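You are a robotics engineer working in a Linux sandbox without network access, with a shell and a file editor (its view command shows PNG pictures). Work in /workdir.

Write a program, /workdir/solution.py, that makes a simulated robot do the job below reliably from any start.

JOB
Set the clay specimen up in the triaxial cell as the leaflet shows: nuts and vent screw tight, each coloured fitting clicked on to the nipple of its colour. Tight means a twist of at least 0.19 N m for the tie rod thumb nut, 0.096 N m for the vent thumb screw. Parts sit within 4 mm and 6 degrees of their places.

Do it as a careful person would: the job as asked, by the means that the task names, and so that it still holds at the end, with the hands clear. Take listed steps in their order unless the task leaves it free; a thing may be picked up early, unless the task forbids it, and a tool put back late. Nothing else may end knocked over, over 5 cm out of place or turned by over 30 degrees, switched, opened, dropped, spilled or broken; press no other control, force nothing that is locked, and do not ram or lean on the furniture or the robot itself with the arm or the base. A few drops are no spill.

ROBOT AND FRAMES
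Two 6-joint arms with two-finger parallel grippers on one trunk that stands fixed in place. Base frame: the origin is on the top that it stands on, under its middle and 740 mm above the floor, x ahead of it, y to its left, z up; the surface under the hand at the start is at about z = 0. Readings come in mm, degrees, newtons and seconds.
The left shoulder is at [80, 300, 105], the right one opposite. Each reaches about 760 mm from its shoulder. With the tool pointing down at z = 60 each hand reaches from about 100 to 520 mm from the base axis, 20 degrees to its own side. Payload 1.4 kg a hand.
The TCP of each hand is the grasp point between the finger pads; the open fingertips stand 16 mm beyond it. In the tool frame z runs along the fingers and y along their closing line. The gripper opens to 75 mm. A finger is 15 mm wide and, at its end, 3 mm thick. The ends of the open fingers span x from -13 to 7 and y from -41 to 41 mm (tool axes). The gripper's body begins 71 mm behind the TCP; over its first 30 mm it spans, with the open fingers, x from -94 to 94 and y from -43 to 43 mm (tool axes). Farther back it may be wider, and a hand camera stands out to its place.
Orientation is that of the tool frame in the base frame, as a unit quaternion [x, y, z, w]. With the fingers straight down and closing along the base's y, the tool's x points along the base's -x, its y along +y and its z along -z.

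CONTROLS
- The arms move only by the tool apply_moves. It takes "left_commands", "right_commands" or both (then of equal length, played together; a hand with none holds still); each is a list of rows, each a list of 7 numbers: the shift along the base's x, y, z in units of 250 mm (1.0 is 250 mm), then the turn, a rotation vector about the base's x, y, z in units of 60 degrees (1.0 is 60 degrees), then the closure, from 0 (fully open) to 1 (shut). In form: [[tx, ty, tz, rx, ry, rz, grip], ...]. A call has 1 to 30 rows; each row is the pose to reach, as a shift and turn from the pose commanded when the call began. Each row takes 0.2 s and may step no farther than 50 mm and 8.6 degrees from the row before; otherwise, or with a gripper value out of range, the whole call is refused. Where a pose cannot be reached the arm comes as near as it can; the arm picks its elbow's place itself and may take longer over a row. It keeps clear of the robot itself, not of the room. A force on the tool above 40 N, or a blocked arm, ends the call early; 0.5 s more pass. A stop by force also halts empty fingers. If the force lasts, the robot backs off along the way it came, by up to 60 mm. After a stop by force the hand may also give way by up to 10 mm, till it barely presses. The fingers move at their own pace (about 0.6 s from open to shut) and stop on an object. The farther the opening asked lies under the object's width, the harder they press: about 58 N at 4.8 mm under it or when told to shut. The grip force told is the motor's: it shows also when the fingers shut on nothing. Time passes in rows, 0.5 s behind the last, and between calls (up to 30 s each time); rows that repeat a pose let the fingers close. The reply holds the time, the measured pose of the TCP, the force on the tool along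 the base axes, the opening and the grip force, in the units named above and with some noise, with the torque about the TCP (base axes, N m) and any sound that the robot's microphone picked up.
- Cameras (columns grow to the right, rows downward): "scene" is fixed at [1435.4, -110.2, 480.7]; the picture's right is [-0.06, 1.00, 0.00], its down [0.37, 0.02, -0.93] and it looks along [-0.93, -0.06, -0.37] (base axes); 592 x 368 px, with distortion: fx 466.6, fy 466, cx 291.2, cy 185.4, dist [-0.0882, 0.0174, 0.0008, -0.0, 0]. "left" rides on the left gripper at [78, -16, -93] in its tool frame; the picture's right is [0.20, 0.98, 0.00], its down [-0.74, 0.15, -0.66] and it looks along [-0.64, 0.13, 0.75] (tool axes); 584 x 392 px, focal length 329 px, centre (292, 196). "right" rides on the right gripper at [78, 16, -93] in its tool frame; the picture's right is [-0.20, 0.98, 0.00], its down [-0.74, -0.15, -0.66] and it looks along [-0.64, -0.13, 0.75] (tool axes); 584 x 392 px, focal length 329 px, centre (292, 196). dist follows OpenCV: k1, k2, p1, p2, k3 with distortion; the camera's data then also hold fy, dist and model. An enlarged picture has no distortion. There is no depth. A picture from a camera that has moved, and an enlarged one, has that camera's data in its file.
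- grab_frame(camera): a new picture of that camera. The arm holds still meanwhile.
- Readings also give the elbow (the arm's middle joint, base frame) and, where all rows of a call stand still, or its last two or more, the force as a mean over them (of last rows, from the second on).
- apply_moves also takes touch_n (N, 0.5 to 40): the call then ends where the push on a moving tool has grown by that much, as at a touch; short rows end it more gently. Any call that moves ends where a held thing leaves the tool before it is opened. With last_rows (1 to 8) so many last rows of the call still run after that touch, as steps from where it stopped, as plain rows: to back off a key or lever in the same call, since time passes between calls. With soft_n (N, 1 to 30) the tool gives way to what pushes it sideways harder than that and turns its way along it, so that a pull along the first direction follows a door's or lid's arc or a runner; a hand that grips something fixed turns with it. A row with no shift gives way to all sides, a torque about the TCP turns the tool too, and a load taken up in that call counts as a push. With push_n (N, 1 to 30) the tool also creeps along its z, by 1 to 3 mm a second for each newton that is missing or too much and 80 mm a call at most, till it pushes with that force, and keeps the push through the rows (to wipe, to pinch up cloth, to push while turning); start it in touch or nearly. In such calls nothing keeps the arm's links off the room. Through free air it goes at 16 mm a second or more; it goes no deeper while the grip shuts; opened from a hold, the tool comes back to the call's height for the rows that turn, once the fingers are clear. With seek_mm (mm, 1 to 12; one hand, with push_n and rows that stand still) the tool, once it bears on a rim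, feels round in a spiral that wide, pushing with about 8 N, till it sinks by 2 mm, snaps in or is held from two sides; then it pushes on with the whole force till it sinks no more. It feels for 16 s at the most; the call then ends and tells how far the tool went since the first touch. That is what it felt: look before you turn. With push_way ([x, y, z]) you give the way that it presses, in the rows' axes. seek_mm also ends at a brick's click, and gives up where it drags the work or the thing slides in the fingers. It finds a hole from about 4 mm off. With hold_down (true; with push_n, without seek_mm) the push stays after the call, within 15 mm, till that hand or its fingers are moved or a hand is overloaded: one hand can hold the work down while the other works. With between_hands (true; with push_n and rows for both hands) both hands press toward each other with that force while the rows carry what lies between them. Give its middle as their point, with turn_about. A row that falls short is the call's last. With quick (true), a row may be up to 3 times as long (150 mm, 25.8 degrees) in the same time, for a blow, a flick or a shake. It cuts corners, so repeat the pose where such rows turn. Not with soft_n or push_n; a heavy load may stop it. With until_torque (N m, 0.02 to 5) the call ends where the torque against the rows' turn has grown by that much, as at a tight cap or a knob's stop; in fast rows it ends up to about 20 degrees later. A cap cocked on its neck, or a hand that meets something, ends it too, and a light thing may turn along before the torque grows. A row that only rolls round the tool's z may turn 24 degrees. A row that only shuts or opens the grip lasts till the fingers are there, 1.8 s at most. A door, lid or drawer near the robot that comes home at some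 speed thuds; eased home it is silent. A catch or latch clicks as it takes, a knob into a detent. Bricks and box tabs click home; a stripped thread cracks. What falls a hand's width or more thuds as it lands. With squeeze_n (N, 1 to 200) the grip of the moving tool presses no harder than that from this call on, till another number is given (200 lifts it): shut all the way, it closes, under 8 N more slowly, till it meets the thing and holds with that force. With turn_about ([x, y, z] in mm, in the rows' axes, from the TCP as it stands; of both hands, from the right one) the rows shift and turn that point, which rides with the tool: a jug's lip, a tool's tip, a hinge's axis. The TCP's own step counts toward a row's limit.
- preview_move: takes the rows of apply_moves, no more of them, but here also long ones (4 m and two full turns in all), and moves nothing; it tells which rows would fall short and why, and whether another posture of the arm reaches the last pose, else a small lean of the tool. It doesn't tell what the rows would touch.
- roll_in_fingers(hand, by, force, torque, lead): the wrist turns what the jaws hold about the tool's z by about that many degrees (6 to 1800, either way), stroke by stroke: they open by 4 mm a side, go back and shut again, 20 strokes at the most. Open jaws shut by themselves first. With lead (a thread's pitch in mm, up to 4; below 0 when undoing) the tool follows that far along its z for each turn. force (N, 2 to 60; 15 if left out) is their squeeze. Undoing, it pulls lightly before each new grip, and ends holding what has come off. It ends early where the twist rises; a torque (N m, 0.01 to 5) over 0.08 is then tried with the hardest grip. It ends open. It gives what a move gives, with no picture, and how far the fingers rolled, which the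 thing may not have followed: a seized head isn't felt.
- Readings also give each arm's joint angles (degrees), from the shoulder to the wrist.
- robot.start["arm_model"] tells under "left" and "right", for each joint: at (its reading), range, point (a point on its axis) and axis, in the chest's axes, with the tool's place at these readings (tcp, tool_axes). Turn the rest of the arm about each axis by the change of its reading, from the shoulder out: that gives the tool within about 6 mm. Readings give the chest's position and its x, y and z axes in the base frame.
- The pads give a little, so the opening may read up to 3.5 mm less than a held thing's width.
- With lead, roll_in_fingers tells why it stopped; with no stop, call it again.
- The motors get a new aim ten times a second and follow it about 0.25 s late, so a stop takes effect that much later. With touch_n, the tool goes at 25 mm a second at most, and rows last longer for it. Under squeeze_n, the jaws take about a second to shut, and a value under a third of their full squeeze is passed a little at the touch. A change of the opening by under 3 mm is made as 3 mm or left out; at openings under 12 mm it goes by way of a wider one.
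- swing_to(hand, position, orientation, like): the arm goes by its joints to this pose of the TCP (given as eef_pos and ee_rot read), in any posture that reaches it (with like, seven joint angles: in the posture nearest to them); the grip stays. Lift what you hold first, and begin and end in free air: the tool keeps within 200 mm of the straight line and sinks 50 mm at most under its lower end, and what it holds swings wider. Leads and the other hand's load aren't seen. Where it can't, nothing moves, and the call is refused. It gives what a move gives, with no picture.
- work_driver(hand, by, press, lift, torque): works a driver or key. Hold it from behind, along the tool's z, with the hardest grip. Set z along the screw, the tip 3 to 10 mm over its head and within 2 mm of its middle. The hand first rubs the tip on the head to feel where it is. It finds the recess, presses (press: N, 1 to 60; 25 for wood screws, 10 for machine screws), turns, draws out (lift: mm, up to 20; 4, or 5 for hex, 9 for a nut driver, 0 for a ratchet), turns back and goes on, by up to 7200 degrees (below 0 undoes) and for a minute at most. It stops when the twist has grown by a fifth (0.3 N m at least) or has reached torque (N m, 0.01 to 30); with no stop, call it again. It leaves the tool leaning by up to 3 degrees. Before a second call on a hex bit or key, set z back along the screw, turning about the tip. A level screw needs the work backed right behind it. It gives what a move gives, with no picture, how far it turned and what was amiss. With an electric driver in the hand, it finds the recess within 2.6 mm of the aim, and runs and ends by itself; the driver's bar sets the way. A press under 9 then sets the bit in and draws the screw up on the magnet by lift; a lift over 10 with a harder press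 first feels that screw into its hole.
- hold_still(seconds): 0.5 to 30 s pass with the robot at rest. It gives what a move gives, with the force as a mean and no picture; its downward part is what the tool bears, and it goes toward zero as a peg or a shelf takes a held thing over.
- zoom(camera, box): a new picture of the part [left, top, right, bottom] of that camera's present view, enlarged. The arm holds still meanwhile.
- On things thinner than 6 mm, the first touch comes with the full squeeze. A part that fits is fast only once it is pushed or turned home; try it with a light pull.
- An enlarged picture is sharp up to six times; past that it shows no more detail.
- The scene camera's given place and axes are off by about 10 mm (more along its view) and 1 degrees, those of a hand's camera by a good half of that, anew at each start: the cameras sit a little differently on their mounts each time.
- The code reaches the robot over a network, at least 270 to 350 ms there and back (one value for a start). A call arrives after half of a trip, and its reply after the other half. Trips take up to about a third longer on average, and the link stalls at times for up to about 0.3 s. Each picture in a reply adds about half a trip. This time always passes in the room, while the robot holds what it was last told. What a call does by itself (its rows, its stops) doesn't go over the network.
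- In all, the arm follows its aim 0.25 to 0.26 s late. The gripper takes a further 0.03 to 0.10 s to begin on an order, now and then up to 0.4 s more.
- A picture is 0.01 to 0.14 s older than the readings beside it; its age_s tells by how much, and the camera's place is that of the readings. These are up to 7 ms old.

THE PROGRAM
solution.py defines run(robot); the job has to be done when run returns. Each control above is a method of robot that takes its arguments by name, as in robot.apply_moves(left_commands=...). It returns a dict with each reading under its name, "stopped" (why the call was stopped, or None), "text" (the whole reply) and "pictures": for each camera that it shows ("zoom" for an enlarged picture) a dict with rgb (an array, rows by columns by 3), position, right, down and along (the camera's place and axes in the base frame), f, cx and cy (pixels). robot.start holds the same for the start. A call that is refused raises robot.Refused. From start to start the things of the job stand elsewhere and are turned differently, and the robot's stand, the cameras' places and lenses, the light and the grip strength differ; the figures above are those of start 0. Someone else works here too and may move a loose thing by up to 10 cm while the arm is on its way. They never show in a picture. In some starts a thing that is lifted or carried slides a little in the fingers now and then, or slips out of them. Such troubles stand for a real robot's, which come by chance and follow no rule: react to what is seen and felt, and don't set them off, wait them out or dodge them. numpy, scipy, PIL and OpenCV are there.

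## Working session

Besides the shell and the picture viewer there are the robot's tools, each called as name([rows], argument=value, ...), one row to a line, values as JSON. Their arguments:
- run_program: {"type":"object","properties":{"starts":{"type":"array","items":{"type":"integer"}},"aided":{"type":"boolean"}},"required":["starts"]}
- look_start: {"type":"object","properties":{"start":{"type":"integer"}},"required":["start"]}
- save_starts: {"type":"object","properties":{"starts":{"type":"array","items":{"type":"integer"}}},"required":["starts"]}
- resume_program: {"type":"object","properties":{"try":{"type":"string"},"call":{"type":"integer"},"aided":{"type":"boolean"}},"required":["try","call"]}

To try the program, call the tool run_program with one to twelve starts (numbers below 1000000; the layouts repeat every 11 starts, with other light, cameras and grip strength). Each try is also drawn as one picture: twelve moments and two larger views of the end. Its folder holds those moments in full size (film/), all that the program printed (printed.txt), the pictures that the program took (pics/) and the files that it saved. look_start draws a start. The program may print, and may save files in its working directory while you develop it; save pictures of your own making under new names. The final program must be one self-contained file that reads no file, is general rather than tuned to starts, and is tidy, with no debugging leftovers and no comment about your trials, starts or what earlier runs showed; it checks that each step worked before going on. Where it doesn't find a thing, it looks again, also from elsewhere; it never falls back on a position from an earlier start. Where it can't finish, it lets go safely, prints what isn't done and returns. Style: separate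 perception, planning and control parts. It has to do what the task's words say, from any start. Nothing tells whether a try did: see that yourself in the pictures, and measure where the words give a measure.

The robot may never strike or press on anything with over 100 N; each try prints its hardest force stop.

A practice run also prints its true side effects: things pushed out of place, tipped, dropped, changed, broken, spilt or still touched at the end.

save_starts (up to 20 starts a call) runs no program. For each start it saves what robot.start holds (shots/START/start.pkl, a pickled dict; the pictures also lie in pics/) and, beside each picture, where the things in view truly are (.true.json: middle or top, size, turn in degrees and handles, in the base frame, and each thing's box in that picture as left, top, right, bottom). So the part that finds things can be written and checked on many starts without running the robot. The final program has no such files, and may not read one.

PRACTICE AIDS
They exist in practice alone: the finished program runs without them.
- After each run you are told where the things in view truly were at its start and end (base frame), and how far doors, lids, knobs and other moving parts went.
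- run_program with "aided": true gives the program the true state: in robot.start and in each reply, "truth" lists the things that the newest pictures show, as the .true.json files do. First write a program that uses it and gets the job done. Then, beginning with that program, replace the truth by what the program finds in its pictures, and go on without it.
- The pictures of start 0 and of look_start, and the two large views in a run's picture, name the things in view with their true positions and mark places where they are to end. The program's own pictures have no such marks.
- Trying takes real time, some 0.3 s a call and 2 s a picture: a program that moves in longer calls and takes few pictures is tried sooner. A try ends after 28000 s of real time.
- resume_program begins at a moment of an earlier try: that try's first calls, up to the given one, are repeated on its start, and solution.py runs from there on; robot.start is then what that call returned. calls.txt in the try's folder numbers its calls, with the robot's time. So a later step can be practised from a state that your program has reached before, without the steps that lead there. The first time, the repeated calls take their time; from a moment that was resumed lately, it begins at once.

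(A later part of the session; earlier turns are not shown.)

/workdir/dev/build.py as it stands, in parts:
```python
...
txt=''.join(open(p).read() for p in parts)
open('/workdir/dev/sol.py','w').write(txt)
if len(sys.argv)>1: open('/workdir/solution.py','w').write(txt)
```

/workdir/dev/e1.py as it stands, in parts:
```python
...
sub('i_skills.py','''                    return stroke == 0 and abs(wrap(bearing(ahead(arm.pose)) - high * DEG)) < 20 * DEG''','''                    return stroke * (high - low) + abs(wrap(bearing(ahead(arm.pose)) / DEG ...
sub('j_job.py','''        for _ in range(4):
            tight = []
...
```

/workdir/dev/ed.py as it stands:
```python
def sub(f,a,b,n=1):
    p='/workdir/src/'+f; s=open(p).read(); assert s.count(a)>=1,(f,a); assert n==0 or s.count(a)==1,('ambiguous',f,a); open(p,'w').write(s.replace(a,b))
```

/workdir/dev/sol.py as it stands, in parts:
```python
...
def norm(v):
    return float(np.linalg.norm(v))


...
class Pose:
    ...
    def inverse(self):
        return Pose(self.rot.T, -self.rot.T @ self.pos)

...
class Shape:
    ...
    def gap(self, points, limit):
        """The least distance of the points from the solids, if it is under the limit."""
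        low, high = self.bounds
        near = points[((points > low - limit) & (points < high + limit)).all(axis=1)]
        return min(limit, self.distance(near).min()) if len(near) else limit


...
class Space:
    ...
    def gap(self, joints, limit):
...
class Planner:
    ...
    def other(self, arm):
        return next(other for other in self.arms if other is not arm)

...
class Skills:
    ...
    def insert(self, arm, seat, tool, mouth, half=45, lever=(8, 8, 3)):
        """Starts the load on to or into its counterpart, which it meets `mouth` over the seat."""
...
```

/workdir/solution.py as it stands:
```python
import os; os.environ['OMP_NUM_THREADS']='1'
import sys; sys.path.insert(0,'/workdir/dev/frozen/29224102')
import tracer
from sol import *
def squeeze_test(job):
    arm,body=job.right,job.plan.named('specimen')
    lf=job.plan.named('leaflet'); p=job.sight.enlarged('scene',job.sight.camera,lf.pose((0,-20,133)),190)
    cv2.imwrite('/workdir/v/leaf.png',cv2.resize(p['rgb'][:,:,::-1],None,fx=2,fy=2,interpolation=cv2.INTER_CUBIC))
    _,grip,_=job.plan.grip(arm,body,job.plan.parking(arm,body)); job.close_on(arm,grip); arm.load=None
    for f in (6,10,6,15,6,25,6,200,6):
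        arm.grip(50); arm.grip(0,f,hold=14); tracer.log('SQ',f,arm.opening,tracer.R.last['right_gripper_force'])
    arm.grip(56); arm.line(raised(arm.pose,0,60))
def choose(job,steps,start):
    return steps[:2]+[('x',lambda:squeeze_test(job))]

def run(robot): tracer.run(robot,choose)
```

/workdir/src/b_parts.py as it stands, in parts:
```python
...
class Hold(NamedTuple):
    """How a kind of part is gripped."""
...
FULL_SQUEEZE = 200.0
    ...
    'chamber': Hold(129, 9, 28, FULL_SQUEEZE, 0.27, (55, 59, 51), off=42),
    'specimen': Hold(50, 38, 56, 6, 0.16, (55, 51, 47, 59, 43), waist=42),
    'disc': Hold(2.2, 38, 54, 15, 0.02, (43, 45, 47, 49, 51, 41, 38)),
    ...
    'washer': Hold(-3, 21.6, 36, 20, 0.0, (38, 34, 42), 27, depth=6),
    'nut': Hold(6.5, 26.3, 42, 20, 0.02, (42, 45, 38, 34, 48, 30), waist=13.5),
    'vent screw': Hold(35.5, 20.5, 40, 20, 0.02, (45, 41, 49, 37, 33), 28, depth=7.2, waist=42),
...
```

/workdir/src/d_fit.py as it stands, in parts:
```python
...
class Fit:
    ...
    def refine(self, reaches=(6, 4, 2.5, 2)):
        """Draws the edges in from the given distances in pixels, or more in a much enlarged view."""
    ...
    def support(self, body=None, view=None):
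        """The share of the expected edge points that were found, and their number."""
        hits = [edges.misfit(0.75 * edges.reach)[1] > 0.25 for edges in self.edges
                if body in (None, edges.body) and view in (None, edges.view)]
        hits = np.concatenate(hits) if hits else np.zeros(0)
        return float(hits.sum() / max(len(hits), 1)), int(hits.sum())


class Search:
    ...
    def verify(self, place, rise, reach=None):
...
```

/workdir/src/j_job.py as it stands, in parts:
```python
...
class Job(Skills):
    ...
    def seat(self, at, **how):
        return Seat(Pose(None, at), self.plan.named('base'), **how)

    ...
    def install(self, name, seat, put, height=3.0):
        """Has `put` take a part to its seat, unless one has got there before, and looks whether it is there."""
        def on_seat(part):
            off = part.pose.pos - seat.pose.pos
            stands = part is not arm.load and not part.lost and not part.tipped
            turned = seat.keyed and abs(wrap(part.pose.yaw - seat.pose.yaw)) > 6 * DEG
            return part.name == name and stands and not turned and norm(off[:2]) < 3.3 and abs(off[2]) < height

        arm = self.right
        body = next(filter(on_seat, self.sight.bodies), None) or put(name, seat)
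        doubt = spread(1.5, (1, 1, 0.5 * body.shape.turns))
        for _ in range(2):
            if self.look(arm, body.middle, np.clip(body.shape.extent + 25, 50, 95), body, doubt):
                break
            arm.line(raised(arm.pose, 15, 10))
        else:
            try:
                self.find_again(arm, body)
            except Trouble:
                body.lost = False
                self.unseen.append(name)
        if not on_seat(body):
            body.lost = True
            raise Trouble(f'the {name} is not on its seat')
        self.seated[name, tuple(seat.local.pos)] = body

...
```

```bash
cd /workdir; sed -n '/^class Search/,$p' src/d_fit.py; cat src/d_sight.py
```

```text
class Search:
    """Looks far and wide for a body that rests at a given lean, with what rides on it.

    Colours say where it may be; the edges decide between the likeliest places.
    """

    def __init__(self, views, family, others, lean=0):
        self.views, self.family, self.others, self.body = views, family, others, family[0]
        self.rest, self.turns = resting(self.body.shape, lean), bool(self.body.shape.blocks) or 0 < lean < 180
        self.patches, self.chance = {}, np.random.default_rng(0)
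        for member in family:
            for colour, points in member.shape.patches:
                self.patches.setdefault(colour, []).extend((self.rest @ self.body.pose.inverse() @ member.pose)(points))

    @staticmethod
    def spots(points, places, yaws):
        cos, sin, (x, y, z) = np.cos(yaws)[:, None], np.sin(yaws)[:, None], np.transpose(points)
        return np.stack([cos * x - sin * y, sin * x + cos * y, 0 * cos + z], axis=-1) + places[:, None, :3]

    def colours(self, view, places):
        """How well (0 to 1) all the colours fit at each place (x, y, z, yaw)."""
        rates = np.ones(len(places))
        for colour, points in self.patches.items():
            points = self.spots(points, places, places[:, 3])
            likeness = view.likeness(colour, points)
            likely = likeness > 0.15
            behind = 1.5 * points[likely] - 0.5 * view.frame.pose.pos
            alike = [other for other in self.others if colour in dict(other.shape.patches)]
            likeness[likely] *= view.sees(points[likely], self.others) * (0.4 + 0.6 * view.sees(behind, alike))
            rates *= (0.03 + likeness.mean(axis=1)) ** (1 / len(self.patches))
        return rates

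    def outline(self, view, places, slack):
        """How well a round body's edges fit at each place, give or take `slack` millimetres."""
        ways, shape, rates = view.frame.pose.pos - places[:, :3], self.body.shape, np.zeros(len(places))
        far, high = np.median(np.hypot(ways[:, 0], ways[:, 1])), np.median(ways[:, 2])
        facing = np.arctan2(ways[:, 1], ways[:, 0])
        yaws = places[:, 3] if self.turns else facing
        sides = np.rint(wrap(facing - yaws) / (20 * DEG)) * 20 * DEG
        for side in np.unique(sides):
            eye, these = self.rest.inverse()(far * heading(side) + high * UP), sides == side
            points, tangents, _ = shape.edge_points(eye, norm(eye), shape.extent / 5)
            shown = ~shape.hides(eye, points, -0.25)
            pixels, ahead = (view.project(self.spots(self.rest(local[shown]), places[these], yaws[these]))
                             for local in (points, points + 0.1 * tangents))
            rates[these] = view.on_edges(pixels, ahead, slack * view.focal / norm(eye) / 2).mean(axis=1)
        return rates

    def rate(self, places, slack=0.0):
        """How well the body fits at each place, in the view where it fits best."""
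        rates = np.array([np.concatenate([self.colours(view, places[first:first + 5000])
                                          for first in range(0, len(places), 5000)]) for view in self.views])
        for view, rate in zip(self.views * (slack > 0 and self.body.name not in CARRIED and self.body.name != 'head'), rates):
            likely = rate >= 0.4 * rate.max()
            rate[~likely] = 0
            rate[likely] *= 0.05 + self.outline(view, places[likely], slack).clip(0)
        return rates.max(axis=0)

    def grounded(self, places):
        """The places with the height of the table, or of the highest flat top there."""
        places[:, 2] = 0
        for other in self.others:
            if other.name in FLAT_TOP and not self.body.shape.blocks:
                top = other.pose.pos[2] + FLAT_TOP[other.name]
                over = other.shape.distance(other.pose.inverse()(places[:, :3] * (1, 1, 0) + (top - 1) * UP)) < 0
                places[over, 2] = places[over, 2].clip(top)
        return places

    def candidates(self, low, high, count):
        size, lever = 15.0 if self.body.shape.turns else 5.0, 0.7 * self.body.shape.extent
        tries = int(np.clip(np.prod(np.subtract(high, low)) / size ** 2 * (12 if self.turns else 1.5), 3000, 50000))
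        places = self.chance.uniform((*low, 0, 0), (*high, 0, 2 * np.pi * self.turns), (tries, 4))
        for share, kept in ((1, 20), (1, 12), (0.6, 6), (0.3, 3), (0.15, 1)):
            rates = self.rate(self.grounded(places), size * share + 1)
            places, best = places[np.argsort(-rates)[:3000]], []
            while len(places) and len(best) < kept * count:
                best.append(places[0])
                away = np.c_[places[:, :2] - places[0, :2], wrap(places[:, 3] - places[0, 3]) * lever]
                places = places[np.linalg.norm(away, axis=1) > 8 + 1.5 * size]
            noise = self.chance.normal(size=(60 * len(best), 4)) * (size, size, 0, size / lever * self.turns)
            places = np.vstack([best, np.resize(best, noise.shape) + share * noise])
        return np.array(best)

    def merit(self, fit):
        pose = self.body.pose
        if any(other.shape.gap((other.pose.inverse() @ pose)(self.body.shape.skin), 0) < -7 for other in self.others
               if self.body.shape.opaque or other.shape.blocks):
            return 0.0
        place, (share, count) = pose @ self.rest.inverse(), fit.support()
        enough = 0.35 * self.body.shape.extent * min(view.scale(self.body.middle) for view in self.views)
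        return share * min(1, count / enough) * np.sqrt(self.rate(np.array([[*place.pos, place.yaw]]))[0])

    def verify(self, place, rise, reach=None):
        body, turns = self.body, self.turns
        reach = reach or max(10, body.shape.extent / 12)
        body.place(upright(place[:3], place[3]) @ self.rest)
        fit = Fit([(view, self.family) for view in self.views],
                  {body: level_spread(body, (50, 50, rise), 5 * turns)}, self.others)
        fit.scan(body, level_spread(body, (reach, reach, 0), 3 * turns), 800)
        merit = self.merit(fit.refine((8, 6, 4, 3, 2) if rise > 2 else (5, 3, 2)))
        return merit, self.body.local

    def run(self, low, high, rise=0.0, hints=()):
        """Puts the body in the best place between two corners or in a hinted pose, and gives its merit (0 to 1).

        `rise` is how far from the table the cameras' errors may make it seem.
        """
        found = [(0.0, self.body.local)] + [self.verify((*hint.pos, hint.yaw), 0.5, 2) for hint in hints]
        for count in (6, 12, 16):
            places = self.candidates(low, high, count)
            rates = self.rate(places, 3)
            found += [self.verify(place, rise) for place in places[rates >= 0.5 * rates.max()]]
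            merit, self.body.local = max(found, key=lambda pair: pair[0])
            if merit > SURE:
                break
        if self.body.name == 'head':
            turn_to_holes(self.body, range(360), self.views, self.others)
        return merit


def turn_to_holes(head, turns, views, screens):
    """Turns the head by the angle that puts its holes on the darkest spots of its face, and gives that angle."""
    poses = [head.pose.turned(turn * DEG * UP, head.pose.pos) for turn in turns]
    holes = np.array([pose(np.c_[[*RODS, VENT_HOLE], np.full(4, HEAD_THICK + 0.1)]) for pose in poses]).reshape(-1, 3)
    darkness = 0.0
    for view in views:
        inner, outer = (np.log(view.sample(view.project(holes[:, None] + ring(radius, 0))).sum(axis=2) + 24)
                        for radius in (1.2, 8))
        seen = view.shows(holes, 3) & view.sees(holes, [head, *screens])
        darkness += np.where(seen, (np.percentile(outer, 30, axis=1) - inner.mean(axis=1)).clip(0, 0.7), 0.06)
    best = darkness.reshape(-1, 4).sum(axis=1).argmax()
    head.place(poses[best])
    return turns[best]


# =====================================================================================
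# Perception: taking pictures and keeping the model of the scene in line with them
# =====================================================================================
TABLE_AREA = ((50, -700), (950, 350))
ARM_FEET = [Body('arm foot', SHAPES['arm foot'], Pose(None, (60, y, 0))) for y in (300, -300)]
STANDING = spread((2.5, 2.5, 0.3), 0)
IN_FINGERS = spread((1.2, 0.4, 2), (1.5, 3.5, 1.5))


class Sight:
    """The cameras, and the bodies that they have shown."""

    def __init__(self, robot):
        self.robot, self.bodies = robot, []
        self.lens = robot.start['pictures']
        self.camera = Frame(camera_pose(self.lens['scene']))

    def enlarged(self, camera, frame, point, half):
        """A picture of what lies within about `half` millimetres of a point."""
        lens, seen = self.lens[camera], frame.pose.inverse()(point)
        size, slope = np.array(lens['rgb'].shape[1::-1]), seen[:2] / seen[2]
        middle = slope * (1 + lens.get('dist', [0])[0] * slope @ slope) * lens['f'] + (lens['cx'], lens['cy'])
        reach = size * np.clip(lens['f'] * half / seen[2] / size[0], 1 / 14, 0.499)
        middle = np.clip(middle, reach, size - reach)
        return self.robot.zoom(camera=camera, box=[*(middle - reach), *(middle + reach)])['pictures']['zoom']

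    def scene_view(self, point, half, screens=()):
        return View(self.enlarged('scene', self.camera, point, half), Frame(self.camera.pose), screens)

    def hand_view(self, arm, point=None, half=None, screens=()):
        picture = (self.robot.grab_frame(camera=arm.side)['pictures'][arm.side] if point is None
                   else self.enlarged(arm.side, arm.camera, point, half))
        return View(picture, arm.camera, [*arm.fingers, *screens])

    def panorama(self, arms):
        """The scene camera's view, put together from enlarged pictures."""
        height, width = self.lens['scene']['rgb'].shape[:2]
        boxes = [np.multiply((x, y, x + 1 / 3, y + 1 / 3), (width, height) * 2)
                 for y in (0.163, 0.435, 0.666) for x in (0, 0.222, 0.444, 0.666)]
        tiles = [self.robot.zoom(camera='scene', box=box.tolist())['pictures']['zoom'] for box in boxes]
        screens = [part for arm in arms for part in (arm.palm, *arm.fingers, *arm.links)]
        return self.with_table(View(stitch(tiles), self.camera, screens))

    def with_table(self, view):
        """Gives a view the table's colour, against which the other colours are judged."""
        points = grid(np.arange(60, 800, 18), np.arange(-420, 250, 18), 0)
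        points = points[(points[:, 0] > 300) & (points[:, 1] < 100) | bool(self.bodies)]
        view.table = view.commonest(points[view.sees(points, self.bodies)])
        return view

    def survey(self, arms):
        """Finds all the things in the scene camera's view. Those that remain in doubt count as lost."""
        self.bodies.clear()
        self.camera.local = given = camera_pose(self.lens['scene'])
        view = self.panorama(arms)
        for name, rise in (('head', 15), ('specimen', 8), ('base', 8), ('rest', 3), ('tray', 3), ('leaflet', 0),
                           ('yellow', 0), ('red', 0), ('blue', 0), ('chamber', 0)):
            body = Body(name, SHAPES[name], Pose())
            family = [body] + [Body(part, SHAPES[part], Pose(None, at), body) for part, at in CARRIED.get(name, ())]
            body.lost = Search([view], family, self.known()).run(*TABLE_AREA, rise) <= FOUND
            self.bodies += family
            if rise:
                self.level(view, given)
        for body in self.bodies:
            if body.lost:
                body.lost = Search([view], body.family(self.bodies), self.known()).run(*TABLE_AREA, 2) <= FOUND
        self.centre_on_trunk(view)
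        self.level(view, given)

    def known(self):
        """The bodies whose places are known."""
        return [body for body in self.bodies + ARM_FEET if not body.strayed]

    def landmarks(self):
        """The bodies whose places and edges are known well enough to place a camera by."""
        return [body for body in self.bodies if body.name != 'leaflet' and not body.strayed]

    def centre_on_trunk(self, view):
        """Finds the foot of the robot's trunk and shifts the scene so that it is at the origin."""
        trunk, found = Body('trunk', SHAPES['trunk'], Pose()), []
        for side in range(-48, 49, 12):
            trunk.place(Pose(None, (0, side, 0)))
            fit = Fit([(view, [trunk])], {trunk: spread((15, 15, 0), 0)}, self.bodies)
            found.append((fit.scan(trunk, spread((15, 6, 0), 0)).refine().support()[0], trunk.pose))
        trunk.place(max(found, key=lambda pair: pair[0])[1])
        self.bodies.append(trunk)
        for frame in [self.camera] + [body for body in self.bodies if body.parent is None]:
            frame.local = frame.local.shifted(-trunk.pose.pos)

    def level(self, view, given):
        """Fits the scene camera's place and the things' places so that they all stand on the table."""
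        roots = [body for body in self.bodies if body.parent is None and body.name != 'trunk']
        found = {frame: frame.local for frame in (self.camera, *roots)}
        self.camera.local = given
        for body in roots:
            body.local = upright(body.pose.pos * (1, 1, 0), body.pose.yaw)
        free = {body: spread((80, 80, 0.05), (0, 0, 8 * body.shape.turns)) for body in roots}
        fit = Fit([(view, self.landmarks())], {self.camera: spread((10, 10, 16), 0.8), **free}, self.bodies)
        for frame, local in found.items():
            frame.local = local
        fit.refine((3, 2))

    @staticmethod
    def learn_mount(arm, views):
        """Finds from the fingers how the hand's camera sits on its mount; tells whether they fitted."""
        given, found = camera_mount(arm.side), []
        for seed, along in enumerate((0, 12, -12, 24, -24, 6, -6, 18, -18, 32, -32)):
            arm.camera.local = given
            fit = Fit([(view, arm.fingers) for view in views], {arm.camera: spread((5, 5, 11), 0.7)})
            arm.camera.local = given @ Pose(None, (0, 0, along))
            fit.scan(arm.camera, spread(5 + seed / 3, 0.7), 1000, seed).refine((8, 5, 3, 2, 2))
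            found.append((fit.support()[0], arm.camera.local))
            if found[-1][0] > 0.85:
                break
        support, arm.camera.local = max(found, key=lambda pair: pair[0])
        return support > 0.58

    def learn_arm(self, arm, shots):
        """Finds the arm's errors from the things seen, and gives the number of shots that fitted.

        A shot is a view with the joints' readings and their play.
        """
        now, fitted = (arm.joints, arm.slack), 0
        for view, arm.joints, arm.slack in shots:
            for seed in range(4):
                arm.forget()
                doubt = 1.5 * arm.model.doubt(arm.joints, arm.factors) + spread(1.5, 0.3)
                fit = Fit([(view, self.landmarks())], {arm.hand: 9 * doubt}, self.bodies)
                if fit.scan(arm.hand, doubt, 1500, seed).refine((8, 5, 3, 2, 2)).support()[0] > 0.68:
                    arm.model.learn(arm.joints, arm.factors, arm.pose, fit.information - fit.stiffness)
                    fitted += 1
                    break
        arm.joints, arm.slack = now
        arm.forget()
        return fitted

    def near(self, point, reach):
        return [body for body in self.bodies if body.name not in ('leaflet', 'trunk')
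                and norm(body.middle - point) < body.shape.extent + reach]

    @staticmethod
    def best_fit(sights, free, scans, screens, judge):
        """Fits, and scans wider and wider until the judge finds enough of the edges."""
        start, best = {frame: frame.local for frame in free}, (-1.0, None, None)
        for seed, widen in enumerate((1, 3, 8)):
            for frame, local in start.items():
                frame.local = local
            fit = Fit(sights, {frame: doubt * (widen if frame in scans else 1) for frame, doubt in free.items()}, screens)
            for frame in scans:
                fit.scan(frame, free[frame] * widen, 1200, seed)
            merit = judge(fit.refine((6, 4, 3, 2, 2))) - 0.04 * seed
            best = max(best, (merit, fit, {frame: frame.local for frame in free}), key=lambda tried: tried[0])
            if best[0] > 0.62:
                break
        merit, fit, found = best
        for frame, local in (found if merit > 0.4 else start).items():
            frame.local = local
        return merit

    def in_hand(self, arm):
        """Corrects the load's place in the fingers. Glass does not show well enough against the room for that."""
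        if arm.load.shape.opaque:
            body = arm.load
            most = body.shape.bounds[1][2] - HOLDS[body.name].low
            view = self.hand_view(arm, body.middle - most / 3 * UP, 1.5 * body.shape.extent + 8 + most / 2)
            drops = [(drop, 2.5) for drop in np.arange(5, most + 2, 4.5)]
            self.track(arm, view, [(0, 2), (0, 2), (0, 4), *drops, (0, 7)], self.near(body.middle, 120))

    @staticmethod
    def track(arm, view, guesses, screens):
        """Fits the load in a view of its own hand's camera. A guess is a way that it has slid down, and a spread.

        Lines of the room can pass for a small part's edges, so a slide is believed only where it fits
        clearly better, and most readily one that goes down.
        """
        start, found = arm.grasp.local, [(0.4, arm.grasp.local)]
        for seed, (drop, slide) in enumerate([(0, 0), *guesses]):
            arm.grasp.local = start.shifted(-drop * arm.pose.rot[2])
            doubt = IN_FINGERS + spread((slide / 5 + drop / 20, 0, slide), (0, slide + drop / 6, 0))
            fit = Fit([(view, [arm.load])], {arm.grasp: doubt}, screens)
            if slide:
                fit.scan(arm.grasp, doubt, 1200, seed)
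            share = fit.refine((6, 4, 3, 2, 2)).support()[0]
            across, _, up, _, pitch, _ = start.step_to(arm.grasp.local)
            unlikely = 0.02 * abs(across) + 0.035 * max(up, 0) + 0.025 * np.sqrt(max(-up, 0)) + 0.4 * abs(pitch)
            if abs(up + drop) < 2 + 2 * slide:
                found.append((share - unlikely, arm.grasp.local))
            if max(merit for merit, _ in found) > 0.9 - 0.075 * min(seed, 2):
                break
        arm.grasp.local = max(found, key=lambda pair: pair[0])[1]

    def look(self, arm, point, half, target=None, doubt=STANDING, eye=None):
        """Corrects the hand's frame, its load and the things near a point; tells whether they fitted.

        `doubt` is that of the target's place. `eye` is the other arm, if its camera sees the point too.
        """
        arm.forget()
        things, hand = self.near(point, 1.3 * half), [arm.palm]
        close, scene = self.hand_view(arm, point, half), self.scene_view(point, max(1.5 * half, 105), hand)
        sights = [(close, things), (scene, things + arm.fingers)]
        free = {arm.hand: arm.model.doubt(arm.joints, arm.factors) + spread(2.5, 0.3), scene.frame: spread(0.5, 0.03)}
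        if eye:
            sights.append((self.hand_view(eye, point, max(1.3 * half, 105), hand), things + arm.fingers))
            free[eye.hand] = spread(0.5, 0.06)
        for root in {body.chain()[-1] for body in things} - {arm.hand}:
            free[root] = level_spread(root, (0.8, 0.8, 0), 0.4)
        scans = [arm.hand]
        if arm.load:
            free[arm.grasp] = spread((1.2, 0.25, 1.2), (0.9, 2.9, 0.9))
            if not arm.load.shape.opaque:
                scans.append(arm.grasp)
            elif close.shows(arm.load.middle):
                self.track(arm, close, [(0, 1.5)], things)
        if target:
            free[target] = doubt
            scans.append(target)
        main, height = close if close.shows(point) else scene, arm.pose.pos[2]

        def judge(fit):
            if abs(arm.pose.pos[2] - height) > 8:
                return 0.0
            if target:
                share, count = fit.support(target, main)
                return share * min(1, count / 20)
            return min(fit.support(view=main)[0], fit.support(arm.load)[0] + 0.1 if arm.load else 1)

        merit = self.best_fit(sights, free, scans, self.bodies, judge)
        for mover in filter(None, (arm, eye)):
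            mover.believe()
        if merit > 0.5 and target and target.name == 'head':
            return turn_to_holes(target, (0, 120, 240), (close, scene), things) == 0
        return merit > 0.5

    def place_hand(self, arm):
        """Corrects the hand's frame by all that its camera shows, and gives that view."""
        arm.forget()
        view, things = self.hand_view(arm), self.landmarks()
        doubt = arm.model.doubt(arm.joints, arm.factors) + spread(2.5, 0.3)
        self.best_fit([(view, things)], {arm.hand: doubt}, [arm.hand], things, lambda fit: fit.support()[0])
        arm.believe()
        return view

    def search(self, arm, body, area, arms):
        """Looks for a lost body between two corners. Puts it where it is likely to be and gives that place's merit."""
        family, others, parent, before = body.family(self.bodies), self.known(), body.parent, body.pose
        views = [self.with_table(self.place_hand(arm)), self.panorama(arms)]
        views = [view for view in views if view.table is not None]
        hints = [pose for pose in (before, body.home.pose) if pose.lean < 5 * DEG and pose.pos[2] > 3]
        body.attach(None)
        found = [(Search(views, family, others, lean).run(*area, hints=() if lean else hints) - 0.03 * bool(lean), body.pose)
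                 for lean in (0, *LEANS.get(body.name, ()))]
        merit, pose = max(found, key=lambda pair: pair[0])
        body.lost = merit <= FOUND
        body.place(pose if merit > LIKELY else before)
        if body.footprint[2] > 3:
            gaps = {other: other.shape.gap(other.pose.inverse()([body.footprint]), 12)
                    for other in others if other.name in FLAT_TOP}
            body.attach(min(gaps, key=gaps.get) if min(gaps.values()) < 12 else parent)
        return merit
```

```bash
cd /workdir; export OMP_NUM_THREADS=1; cat > /tmp/e.py <<'EOF'
import sys; sys.path.insert(0,'/workdir/dev')
from ed import sub
sub('b_parts.py',"'specimen': Hold(50, 38, 56, 6, 0.16,","'specimen': Hold(50, 38, 56, 30, 0.16,")
sub('b_parts.py',"'nut': Hold(6.5, 26.3, 42, 20, 0.02,","'nut': Hold(6.5, 26.3, 42, FULL_SQUEEZE, 0.02,")
sub('j_job.py',"""            return part.name == name and stands and not turned and norm(off[:2]) < 3.3 and abs(off[2]) < height
""","""            return part.name == name and stands and not turned and norm(off[:2]) < aside and abs(off[2]) < height
""")
sub('j_job.py',"""        arm = self.right
        body = next(filter(on_seat""","""        arm, aside = self.right, 7.0 if seat.gate is None else 3.3  # what a rod or a hole guides cannot lie off centre
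        body = next(filter(on_seat""")
sub('d_fit.py',"""    def merit(self, fit):
        pose = self.body.pose
        if any(other.shape.gap((other.pose.inverse() @ pose)(self.body.shape.skin), 0) < -7 for other in self.others
               if self.body.shape.opaque or other.shape.blocks):
            return 0.0
        place, (share, count) = pose @ self.rest.inverse(), fit.support()
""","""    def clashes(self):
        \"\"\"Whether the body reaches well into another.\"\"\"
        shape, pose = self.body.shape, self.body.pose
        return any(other.shape.gap((other.pose.inverse() @ pose)(shape.skin), 0) < -7 for other in self.others
                   if shape.opaque or other.shape.blocks)

    def merit(self, fit):
        place, (share, count) = self.body.pose @ self.rest.inverse(), fit.support()
""")
sub('d_fit.py',"""    def verify(self, place, rise, reach=None):
        body, turns = self.body, self.turns
        reach = reach or max(10, body.shape.extent / 12)
""","""    def verify(self, place, rise, hinted=False):
        body, turns = self.body, self.turns
        reach = 2 if hinted else max(10, body.shape.extent / 12)
""")
sub('d_fit.py',"""        merit = self.merit(fit.refine((8, 6, 4, 3, 2) if rise > 2 else (5, 3, 2)))
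        return merit, self.body.local
""","""        fit.refine((8, 6, 4, 3, 2) if rise > 2 else (5, 3, 2))
        return self.merit(fit) if hinted or not self.clashes() else 0.0, body.local
""")
sub('d_fit.py',"self.verify((*hint.pos, hint.yaw), 0.5, 2)","self.verify((*hint.pos, hint.yaw), 0.5, True)")
EOF
python3 /tmp/e.py; cat dev/build.py; cat dev/smoke.py; grep -n "gate" src/*.py
```

```text
import glob,sys
parts=sorted(glob.glob('/workdir/src/[a-z]_*.py'))
txt=''.join(open(p).read() for p in parts)
open('/workdir/dev/sol.py','w').write(txt)
if len(sys.argv)>1: open('/workdir/solution.py','w').write(txt)
import os,sys,pickle,glob
os.makedirs('/tmp/000_start1',exist_ok=True); os.chdir('/tmp/000_start1'); sys.path.insert(0,'/workdir')
import solution
class R:
    class Refused(Exception): pass
    start=pickle.load(open(sorted(glob.glob('/workdir/shots/*/start.pkl'))[0],'rb'))
    def zoom(s,**k): print('smoke ok',flush=True); os._exit(0)
solution.run(R()); print('SMOKE FAILED')
src/g_tasks.py:86:    `gate` is the direction from the seat's x axis in which the hand has to come in between the rods.
src/g_tasks.py:89:    def __init__(self, local, parent=None, way=((0, 0), (0, 30)), keyed=False, gate=None):
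src/g_tasks.py:91:        self.way, self.keyed, self.gate = way, keyed, gate
src/g_tasks.py:96:        return AZIMUTHS if self.gate is None else [self.pose.yaw / DEG + self.gate]
src/g_tasks.py:171:        without = [body] + (seat.parent.family(self.bodies) if seat.gate is not None else [])
src/j_job.py:86:        arm, aside = self.right, 7.0 if seat.gate is None else 3.3  # what a rod or a hole guides cannot lie off centre
src/j_job.py:231:        return self.seat((0, 0, height), way=((0, -2), (0, 12), (50, 20), (105, 22)), gate=210)
```

```bash
cd /workdir; cat src/g_tasks.py
```

```text
# =====================================================================================
# Planning: grips, places and viewpoints (azimuths and tilts in degrees)
# =====================================================================================
CORNER = np.array([6.2, 0.0, 15.4])  # of the pads, in the tool's frame: the lowest point of a tilted hand
PAD_MIDDLE = np.array([0.0, 0.0, 10.0])
AZIMUTHS = np.arange(-180, 180, 6.0)
STROKE = 114.0


def tool_at(point, azimuth, tilt):
    """The tool's pose with the pads' corner at a point."""
    return Pose(aim(azimuth, tilt), point) @ Pose(None, -CORNER)


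def ahead(tool):
    """The level direction in which the fingers point."""
    return unit(np.cross(tool.rot[:, 1], UP))


def raised(tool, back, up):
    return tool.shifted(UP * up - back * ahead(tool))


def best_spots(spots, merit, count):
    """The spots of the most merit that lie well apart."""
    for _ in range(count):
        spot = spots[merit.argmax()]
        merit = np.where(np.linalg.norm(spots - spot, axis=1) < 50, -np.inf, merit)
        yield spot


class Grip(NamedTuple):
    """One way of gripping a body. `side` says where on a rim, or which way the hand rolls about a lying part."""
    body: Body
    azimuth: float
    tilt: float
    side: int = 0

    @property
    def askew(self):
        """The angle by which a lying part is turned as the fingers shut on it."""
        lies = self.body.tipped and self.body.pose.lean < 150 * DEG
        return wrap(self.azimuth - bearing(self.body.pose.axis) / DEG, 180) * lies

    @property
    def opening(self):
        return min(HOLDS[self.body.name].opening + 0.55 * abs(self.askew), FULL_OPENING)

    @property
    def point(self):
        hold = HOLDS[self.body.name]
        if self.body.tipped:
            waist = self.body.pose(hold.waist * UP)
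            return waist + max(self.body.footprint[2] + 10 - waist[2], 0) * UP
        return self.body.pose(hold.at) + hold.low * UP + self.side * hold.off * heading((self.azimuth + 90) * DEG)

    @property
    def squared(self):
        """The body's pose between the shut fingers."""
        return self.body.pose.turned(self.askew * DEG * UP, self.point)

    @property
    def held(self):
        return self.tool().inverse() @ self.squared

    def tool(self, share=0.0):
        """The tool's pose at the grip, or this share of the way out to where it looks from.

        A glass rim is looked at from higher up, as it is taken for a line of the room when it is seen edge on.
        """
        shape = self.body.shape
        if self.body.tipped:
            roll = self.side * (self.point[2] - self.body.footprint[2] - 6.5) / (self.opening / 2 + 3)
            rot = rot_of(roll * heading(self.azimuth * DEG)) @ aim(self.azimuth, self.tilt)
            return Pose(rot, self.point + 45 * share * UP) @ Pose(None, -PAD_MIDDLE)
        clear = max(32 if shape.opaque else 58, shape.bounds[1][2] - HOLDS[self.body.name].low + 16)
        return raised(tool_at(self.point, self.azimuth, self.tilt), 15 * share, clear * share)


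class Seat(Frame):
    """Where a part's foot is to go.

    `way` lists points (back, up) of its way in. A `keyed` part has to be turned as the seat is.
    `gate` is the direction from the seat's x axis in which the hand has to come in between the rods.
    """

    def __init__(self, local, parent=None, way=((0, 0), (0, 30)), keyed=False, gate=None):
        super().__init__(local, parent)
        self.way, self.keyed, self.gate = way, keyed, gate

    def azimuths(self, held):
        if self.keyed:
            return [(self.pose.yaw + bearing(held.inverse().rot[:, 1])) / DEG - 90]
        return AZIMUTHS if self.gate is None else [self.pose.yaw / DEG + self.gate]

    def tool(self, held, azimuth, back=0.0, up=0.0):
        """The tool's pose that has the part upright on its way to the seat."""
        choices, hand = self.azimuths(held), held.inverse()
        azimuth = choices[0] if len(choices) == 1 else azimuth
        return raised(upright(self.pose.pos, (azimuth + 90) * DEG - bearing(hand.rot[:, 1])) @ hand, back, up)

    def landing(self, pose):
        """Where a part comes to rest that is let go in this pose."""
        return upright((*pose.pos[:2], self.pose.pos[2]), pose.yaw)


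class Bed(Seat):
    """Where a part is to be laid on its side."""

    def __init__(self, local):
        super().__init__(local, keyed=True)

    def tool(self, held, azimuth, back=0.0, up=0.0):
        hand = held.inverse()
        poses = [self.pose @ upright((0, 0, 0), side * DEG - bearing(hand.rot[:, 1])) @ hand for side in (90, -90)]
        return min(poses, key=lambda pose: pose.axis[2]).shifted(up * UP)

    def landing(self, pose):
        return self.pose


class BadHold(Trouble):
    """The load has to be put down and gripped anew."""


class Planner:
    """Chooses how the arms go about a step. It moves nothing."""

    def __init__(self, bodies, arms):
        self.bodies, self.arms = bodies, arms
        self.table, self.parked = None, []

    def named(self, name):
        return next(body for body in self.bodies if body.name == name)

    def other(self, arm):
        return next(other for other in self.arms if other is not arm)

    def mark_table(self):
        """The table reaches at least as far as the arms and the things that stand on it."""
        points = np.vstack([*(body.pose(body.shape.skin) for body in self.bodies if not body.strayed),
                            *(arm_root(arm.side) * (1, 1, 0) for arm in self.arms)])
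        self.table = ConvexHull(points[points[:, 2] < 10, :2]).equations

    def inland(self, points):
        return -(points[..., :2] @ self.table[:, :2].T + self.table[:, 2]).max(axis=-1)

    def clearance(self, points, without):
        return np.min([body.shape.distance(body.pose.inverse()(points)) for body in self.bodies if body not in without],
                      axis=0)

    def space(self, arm, opening, without=(), by_hand=()):
        """The room for the hand alone, as if the other arm were away."""
        return Space(arm.model, [body for body in self.bodies if body not in without], opening, by_hand=by_hand)

    def surroundings(self, arm, more=(), by_load=()):
        """The room for the arm as it is, with its load."""
        things = [body for body in self.bodies if arm.load not in body.chain()]
        return Space(arm.model, [*things, *more], arm.opening, arm.load and (arm.load.shape, arm.held), (), by_load)

    def route(self, arm, goal, margin):
        """A way to a posture, past the other arm, or None."""
        space = self.surroundings(arm, [self.other(arm).palm, *self.other(arm).links])
        if space.gap(goal, 30) < self.surroundings(arm).gap(goal, 30):
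            return None
        return space.route(arm.posture, goal, margin) or space.route(arm.posture, goal, margin / 2)

    def seat_space(self, arm, body, seat):
        without = [body] + (seat.parent.family(self.bodies) if seat.gate is not None else [])
        return self.space(arm, HOLDS[body.name].width + 10, without, [None, seat.parent])

    @staticmethod
    def way_in(space, seat, held):
        """The ease and the azimuth of the best way to a seat."""
        return max((space.ease(seat.tool(held, azimuth, *point) for point in seat.way), azimuth)
                   for azimuth in seat.azimuths(held))

    def azimuth(self, arm, seat):
        ease, azimuth = self.way_in(self.seat_space(arm, arm.load, seat), seat, arm.held)
        if ease < 0 and len(seat.azimuths(arm.held)) > 1:
            raise BadHold(f'the {arm.load.name} cannot go to its seat as it is held')
        return azimuth

    @staticmethod
    def possible_grips(body, anyhow):
        """Lists of grips that hold a body alike.

        A part on its side is gripped with the camera on top, so that it is held as if it had stood.
        `anyhow` allows grips that serve only to put a part down elsewhere.
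        """
        hold, along, lean = HOLDS[body.name], bearing(body.pose.axis) / DEG, body.pose.lean / DEG
        if not body.tipped:
            return [[Grip(body, azimuth, tilt, side) for azimuth in AZIMUTHS]
                    for tilt in hold.tilts + (25, 10) * anyhow for side in ((1, -1) if hold.off else (0,))]
        if not anyhow:
            return [[Grip(body, along, tilt - lean)] for tilt in (42, 46, 50, 52, 54, 56, 58)]
        if lean > 150:
            return [[Grip(body, azimuth, tilt) for azimuth in AZIMUTHS[::3]] for tilt in (44, 47, 50, -32, -35)]
        return [[Grip(body, along + turn + askew, tilt, side) for turn, askew in grid((0, 180), (-skew, skew)) for side in sides]
                for skew, sides in ((0, (0,)), (17, (-1, 0, 1)), (34, (-1, 0, 1))) for tilt in (0, 15, -15, 30, -30, 42)]

    def grips(self, arm, body, anyhow=False):
        """Lists of like grips that the arm can take on a body, with their ease, which is less if the view is barred."""
        hold = HOLDS[body.name]

        def rate(grip):
            ease = space.ease(map(grip.tool, (0, 1))) * (1 - abs(grip.askew) / 80)
            eye, lift = arm.camera.local.pos, hold.lift * UP
            if ease > 0:
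                gap = space.sight_gap(grip.tool()(eye) + lift, grip.point + lift, 10)
                ease *= max(space.sight_gap(grip.tool(1)(eye), grip.point, gap) / 10, 0.15)
            return ease, grip

        for grips in self.possible_grips(body, anyhow):
            space = self.space(arm, grips[0].opening, by_hand=[None, body, body.parent])
            yield sorted((pair for pair in map(rate, grips) if pair[0] > 0), key=lambda pair: -pair[0])

    def grip(self, arm, body, seats, anyhow=False):
        """The ease, the grip and the seat with which a body is best brought to one of the seats."""
        best, spaces = (0.0, None, None), [self.seat_space(arm, body, seat) for seat in seats]
        for rated in self.grips(arm, body, anyhow):
            for rank, (seat, space) in enumerate(zip(seats, spaces)):
                for taking, grip in rated if seat.keyed else rated[:1]:
                    if taking * 0.9 ** rank > best[0]:
                        giving = self.way_in(space, seat, grip.held)[0]
                        ease = min(taking, giving) * (0.9 + 0.1 * max(taking, giving)) * 0.9 ** rank
                        best = max(best, (ease, grip, seat), key=lambda choice: choice[0])
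            if best[0] > 0.72:
                break
        return best

    def parking(self, arm, body, count=6):
        if body.name == 'pad':
            return [Seat(Pose(None, (x, 56, PLATE_TOP)), self.named('base')) for x in (58, -58)]
        return self.free_spots(arm, body, count)

    def off_lanes(self, arm, body, spots):
        """How far a body that stood on each spot would be from the arm's ways to the other things."""
        radius, _, height = body.shape.bounds[1]
        root, base, rest = arm_root(arm.side) * (1, 1, 0), self.named('base').pose, self.named('rest').pose
        pulled = rest.shifted(130 * unit(root - rest.pos))
        goals = [base.pos, base(70 * heading(30 * DEG))]
        if body.name != 'head':
            goals += [*pulled([(90, 0, 0), (-90, 0, 0)]), *rest([(70, 0, 0), (0, 0, 0)]),
                      *(other.pose.pos for other in map(self.named, ('head', 'specimen', 'chamber'))
                        if other is not body and (other.name != 'chamber' or other in self.parked))]
        lanes = np.vstack([np.linspace(goal, goal + unit(root - goal) * min(150 + 3 * height, norm(root - goal)), 25)
                           for goal in np.multiply(goals, (1, 1, 0))])
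        return np.linalg.norm(spots[:, None] - lanes, axis=2).min(axis=1) - radius

    def free_spots(self, arm, body, count):
        """Free places on the table, the one that is least in the arm's way first."""
        spots, radius = grid(np.arange(150, 750, 15), np.arange(-500, 400, 15), 0), body.shape.bounds[1][0]
        reach = np.linalg.norm(spots - arm_root(arm.side) * (1, 1, 0), axis=1)
        merit = (np.minimum(self.clearance(spots + 4 * UP, [body]) - radius, 50) * 2
                 + np.minimum(self.off_lanes(arm, body, spots), 80) * 2
                 - np.abs(reach - 490) / 4 - np.linalg.norm(spots - body.pose.pos, axis=1) / 30)
        merit[self.inland(spots) < radius - 10] = -np.inf
        return [Seat(upright(spot)) for spot in best_spots(spots, merit, count)]

    def stopovers(self, arm, body, seat):
        """Places on the table in which a keyed body is turned well for its seat, the best first."""
        start, rated = body.pose, []
        for spot in self.parking(arm, body, 3):
            for yaw in np.arange(-90, 61, 15):
                body.place(upright(spot.pose.pos, seat.pose.yaw + yaw * DEG))
                rated.append((self.grip(arm, body, [seat])[0], Seat(body.pose, keyed=True)))
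        body.place(start)
        return [stop for ease, stop in sorted(rated, key=lambda pair: -pair[0]) if ease > 0.3]

    def handy_places(self, arm, body):
        """Free places on the table from which the arm picks a strayed part up well, the best first.

        Those where it can only be gripped from above, to be turned, come last. One that stands on its
        head is laid down a little short of level, as the hand cannot tilt farther there.
        """
        if not body.tipped:
            return self.free_spots(arm, body, 6)
        start, rated, root = body.pose, [], arm_root(arm.side) * (1, 1, 0)
        spots = grid(np.arange(150, 560, 15), np.arange(-450, 451, 15), 0)
        merit = (np.minimum(self.clearance(spots + 4 * UP, [body]), 85) + np.minimum(self.inland(spots), 25) * 1.5
                 - np.maximum(np.abs(np.linalg.norm(spots - root, axis=1) - 350) - 60, 0)
                 - np.maximum(SIDE_SIGN[arm.side] * spots[:, 1], 0))
        for spot in best_spots(spots, merit, 10):
            for turn in range(-170, 180, 20):
                place = upright(spot, bearing(spot - root) + turn * DEG)
                body.place(place @ resting(body.shape, LEANS[body.name][0]))
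                bed = Bed(place @ resting(body.shape, 100) if start.lean > 150 * DEG else body.pose)
                from_above = next(self.grips(arm, body, True)) if turn % 40 == 10 else []
                rated.append((self.reach(arm, body) + 0.05 * sum(ease for ease, _ in from_above[:1]), bed))
        body.place(start)
        return [bed for ease, bed in sorted(rated, key=lambda pair: -pair[0])[:60] if ease > 0.02]

    def reach(self, arm, body):
        """The ease of the best grip on a body."""
        return max((rated[0][0] for rated in self.grips(arm, body) if rated), default=0.0)

    def hook(self, arm, rest):
        """The tool's poses that put the held ram behind the rest and swing its near end in, and where that ends."""
        start, pad = rest.pose, self.named('pad')
        swung = [start.turned(turn * DEG * UP, start((-75, 0, 0))) for turn in range(0, 43, 3)]
        for count in range(3, len(swung) - 1):
            rest.place(swung[count])
            if self.reach(arm, pad) > 0.45:
                break
        rest.place(start)

        def tool(point, azimuth, lean):
            foot = point + np.sin(lean * DEG) * (6 * UP + 6 * heading(azimuth * DEG)) - UP
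            return Seat(upright(foot)).tool(arm.held, azimuth).turned(lean * DEG * heading((azimuth - 90) * DEG), foot)

        space, behind = self.surroundings(arm, by_load=[None, rest]), start((86, -45, 0))
        ways = grid(bearing(behind - arm_root(arm.side)) / DEG + np.arange(-12, 28, 3), np.arange(0, 37, 3))
        ease, *way = max((space.ease([tool(behind, *way)]) * (1 - way[1] / 100), *way) for way in ways)
        if ease < 0:
            raise Trouble('the disc rest is too far off')
        return [tool(behind, *way)] + [tool(pose((86, -36, 0)), *way) for pose in swung[:count + 2]], swung[count]

    def slide(self, arm, rest, goals, worth=lambda: 1.0):
        """The grip and the goal for sliding the rest to one of the goals, the earlier the better.

        `worth` rates a goal while the rest stands there.
        """
        start, family, post = rest.pose, rest.family(self.bodies), Pose(None, HOLDS['rest'].at)
        grips = sorted((pair for rated in self.grips(arm, rest) for pair in rated), key=lambda pair: -pair[0])
        space, best = self.space(arm, HOLDS['rest'].width, family, [None]), (0.0, None, None)
        for rank, goal in enumerate(goals):
            keen = 1 - 0.5 * rank / len(goals)
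            if not grips or best[0] > 0.75 * grips[0][0] * keen:
                break
            path = [between(start @ post, goal @ post, share) @ post.inverse() for share in (1, 0.5, 0.25, 0.75)]
            if self.clearance(np.vstack([pose(rest.shape.skin) for pose in path]), family).min() < 12:
                continue
            rest.place(goal)
            keen *= worth()
            rest.place(start)
            for taking, grip in grips:
                if taking * keen > best[0] * 1.05:
                    ease = min(taking, space.ease(pose @ grip.held.inverse() for pose in path)) * keen
                    best = max(best, (ease, grip, goal), key=lambda choice: choice[0])
        return best

    def slide_in(self, arm, rest):
        """A slide of the rest that brings all that it carries into easy reach."""
        root, loads = arm_root(arm.side) * (1, 1, 0), rest.family(self.bodies)[1:]
        way = unit(rest.pose.pos - root)
        reach = max(far for far in range(450, 760, 5)
                    if arm.model.room(arm.model.solve(tool_at(root + far * way + 17 * UP, bearing(way) / DEG, 49))) > 8)
        post, ends = rest.pose(HOLDS['rest'].at), np.array([(90, 0, 0), (-90, 0, 0)])
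        goals = [rest.pose.turned(UP * turn * DEG, post).shifted((x, y, 0))
                 for x, y, turn in grid(np.arange(-210, 1, 15), np.arange(-120, 121, 20), np.arange(-48, 49, 12))]
        goals = [goal for goal in goals if self.inland(goal(ends)).min() > 10
                 and max(norm((goal(load.local.pos) - root)[:2]) for load in loads) < reach]
        goals.sort(key=lambda goal: np.linalg.norm(goal(ends) - rest.pose(ends), axis=1).sum())

        def worth():
            space = self.space(arm, HOLDS['disc'].opening, by_hand=[None, rest, *loads])
            return min(max(space.ease(map(Grip(load, bearing(way) / DEG + turn, tilt).tool, (0, 1)))
                           for turn, tilt in grid(np.arange(-45, 46, 15), (43, 46, 49))) for load in loads)

        return self.slide(arm, rest, goals, worth)

    def slide_back(self, arm, rest, home):
        """A slide of the rest to where it stood, or as near to that as the arm gets."""
        inward, post = unit((arm_root(arm.side) - home.pos) * (1, 1, 0)), home(HOLDS['rest'].at)
        goals = [home.turned(UP * turn * DEG, post).shifted(short * inward)
                 for short, turn in grid(np.arange(0, 46, 5), (0, 8, -8, 16))]
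        goals = sorted((goal for goal in goals if apart(goal, home)[0] < 40), key=lambda goal: np.dot(apart(goal, home), (1, 1)))
        return self.slide(arm, rest, goals)

    def arc(self, arm, body):
        """The tilt and the two azimuths between which the hand has room to turn a screw."""
        hold, best = HOLDS[body.name], (0.0, None)
        space, corner = self.space(arm, hold.width + 12, [body]), body.pose.pos + hold.low * UP
        for tilt in range(46, 25, -4):
            eases = [space.ease(tool_at(corner - drop * UP, azimuth, tilt) for drop in (7, -2, -30)) for azimuth in AZIMUTHS]
            for steps in range(5, int(STROKE / 6) + 1):
                least = np.min([np.roll(eases, -k) for k in range(steps + 1)], axis=0)
                merit, first = steps * min(least.max(), 0.25), AZIMUTHS[least.argmax()]
                best = max(best, (merit + 0.1 * least.max(), (tilt, first, first + 6 * steps)), key=lambda choice: choice[0])
        return best[1]

    def free_turn(self, arm, pose, axis):
        """Angles through which the hand can turn its load clockwise from a pose."""
        space, turns = self.space(arm, arm.opening, [arm.load]), [0.0]
        while turns[-1] > -90 and space.ease(
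                raised(pose.turned((turns[-1] - 6) * DEG * UP, axis), 0, up) for up in (0, 32)) > 0.1:
            turns.append(turns[-1] - 6)
        return turns

    def viewpoints(self, arm, point, turns, distances, rolls=(0,)):
        """Postures, well clear of everything, from which the hand camera looks at a point."""
        space, mount = self.space(arm, FULL_OPENING), arm.camera.local
        for turn, distance, tilt, roll in grid(turns, distances, (0, 12, 24, 36, -14), rolls):
            rot = aim(bearing(point - arm_root(arm.side)) / DEG + turn, tilt) @ rot_z(roll * DEG)
            pose = Pose(rot, point - rot @ mount(distance * unit([0, -0.25, 1])))
            posture = arm.model.solve(pose)
            if arm.model.room(posture) > 12 and space.gap(posture, 45) > 40 and SIDE_SIGN[arm.side] * pose.pos[1] < 150:
                yield posture

    def tour(self, arm, last):
        """The arms, points, turns and reaches for a search that begins where a thing was last."""
        yield from ((arm, last, turn, reach) for turn, reach in ((0, 130), (50, 170), (-50, 170)))
        for looker in (arm, self.other(arm)):
            for far, way in ((380, 25), (380, 60), (380, -10), (560, 15)):
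                yield looker, arm_root(looker.side) + far * heading(SIDE_SIGN[looker.side] * way * DEG), 0, 400

    def calibration(self, arm, count=6):
        """The viewpoints of the base that tell the most about the arm's errors."""
        postures = list(self.viewpoints(arm, self.named('base').pose((0, -20, 50)), range(-50, 51, 25), (260, 340), (-35, 0, 35)))
        slopes = [arm.model.predict(posture, arm.model.factors(posture))[1] for posture in postures]
        covariance, chosen = arm.model.covariance, []
        while slopes and len(chosen) < count:
            doubts = [rows @ covariance @ rows.T + ArmModel.SCATTER for rows in slopes]
            best = int(np.argmax(np.linalg.det(doubts)))
            rows = slopes.pop(best)
            covariance = covariance - covariance @ rows.T @ np.linalg.solve(doubts[best], rows @ covariance)
            chosen.append(postures.pop(best))
        return chosen

    def side_view(self, arm, point):
        """A posture from which the hand camera sees a point across the other arm's way of looking."""
        space, mount, best = self.space(arm, FULL_OPENING), arm.camera.local, (-np.inf, None)
        for side, height, turn, tilt in grid(np.arange(75, 131, 10), (-40, 0, 40), (0, 15, 30), np.arange(26, 57, 6)):
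            rot = aim(side + 180 + turn, tilt)
            tool = Pose(rot, point + 340 * heading(side * DEG) + height * UP - rot @ mount.pos)
            across, down, along = (tool @ mount).inverse()(point)
            posture = arm.model.solve(tool)
            merit = min(arm.model.room(posture), 12) / 6 - abs(side - 95) / 30 - abs(across / along) + height / 200
            if merit > best[0] and -0.45 < down / along < -0.12 and arm.model.room(posture) > 4 and space.gap(posture, 40) > 30:
                best = (merit, posture)
        return best[1]

    def aside(self, arm):
        """A posture in which the arm is out of the way."""
        space, sign = self.space(arm, FULL_OPENING), -SIDE_SIGN[arm.side]
        postures = [arm.model.solve(Pose(aim(sign * turn, 35), arm_root(arm.side) + 290 * heading(sign * turn * DEG) + 190 * UP))
                    for turn in (45, 30, 15, 0)]
        return max(postures, key=lambda posture: space.gap(posture, 70))
```

```bash
cd /workdir; export OMP_NUM_THREADS=1; python3 dev/build.py x; python3 dev/smoke.py; (cd dev; timeout 300 python3 dry2.py 11 2>&1 | tail -3); wc solution.py
```

```text
smoke ok
  running the vent screw down: 0s arc(46, -6, 66) <lat None 0s> <ran 3 0s> 
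  tightening the vent screw: 0s arc(46, 6, 72) <lat None 0s> <ran 3 0s> arc(46, 6, 72) <lat None 0s> <ran 3 0s> 
  cpu 35 sim 1450 calls 774
  3086  17785 151127 solution.py
```

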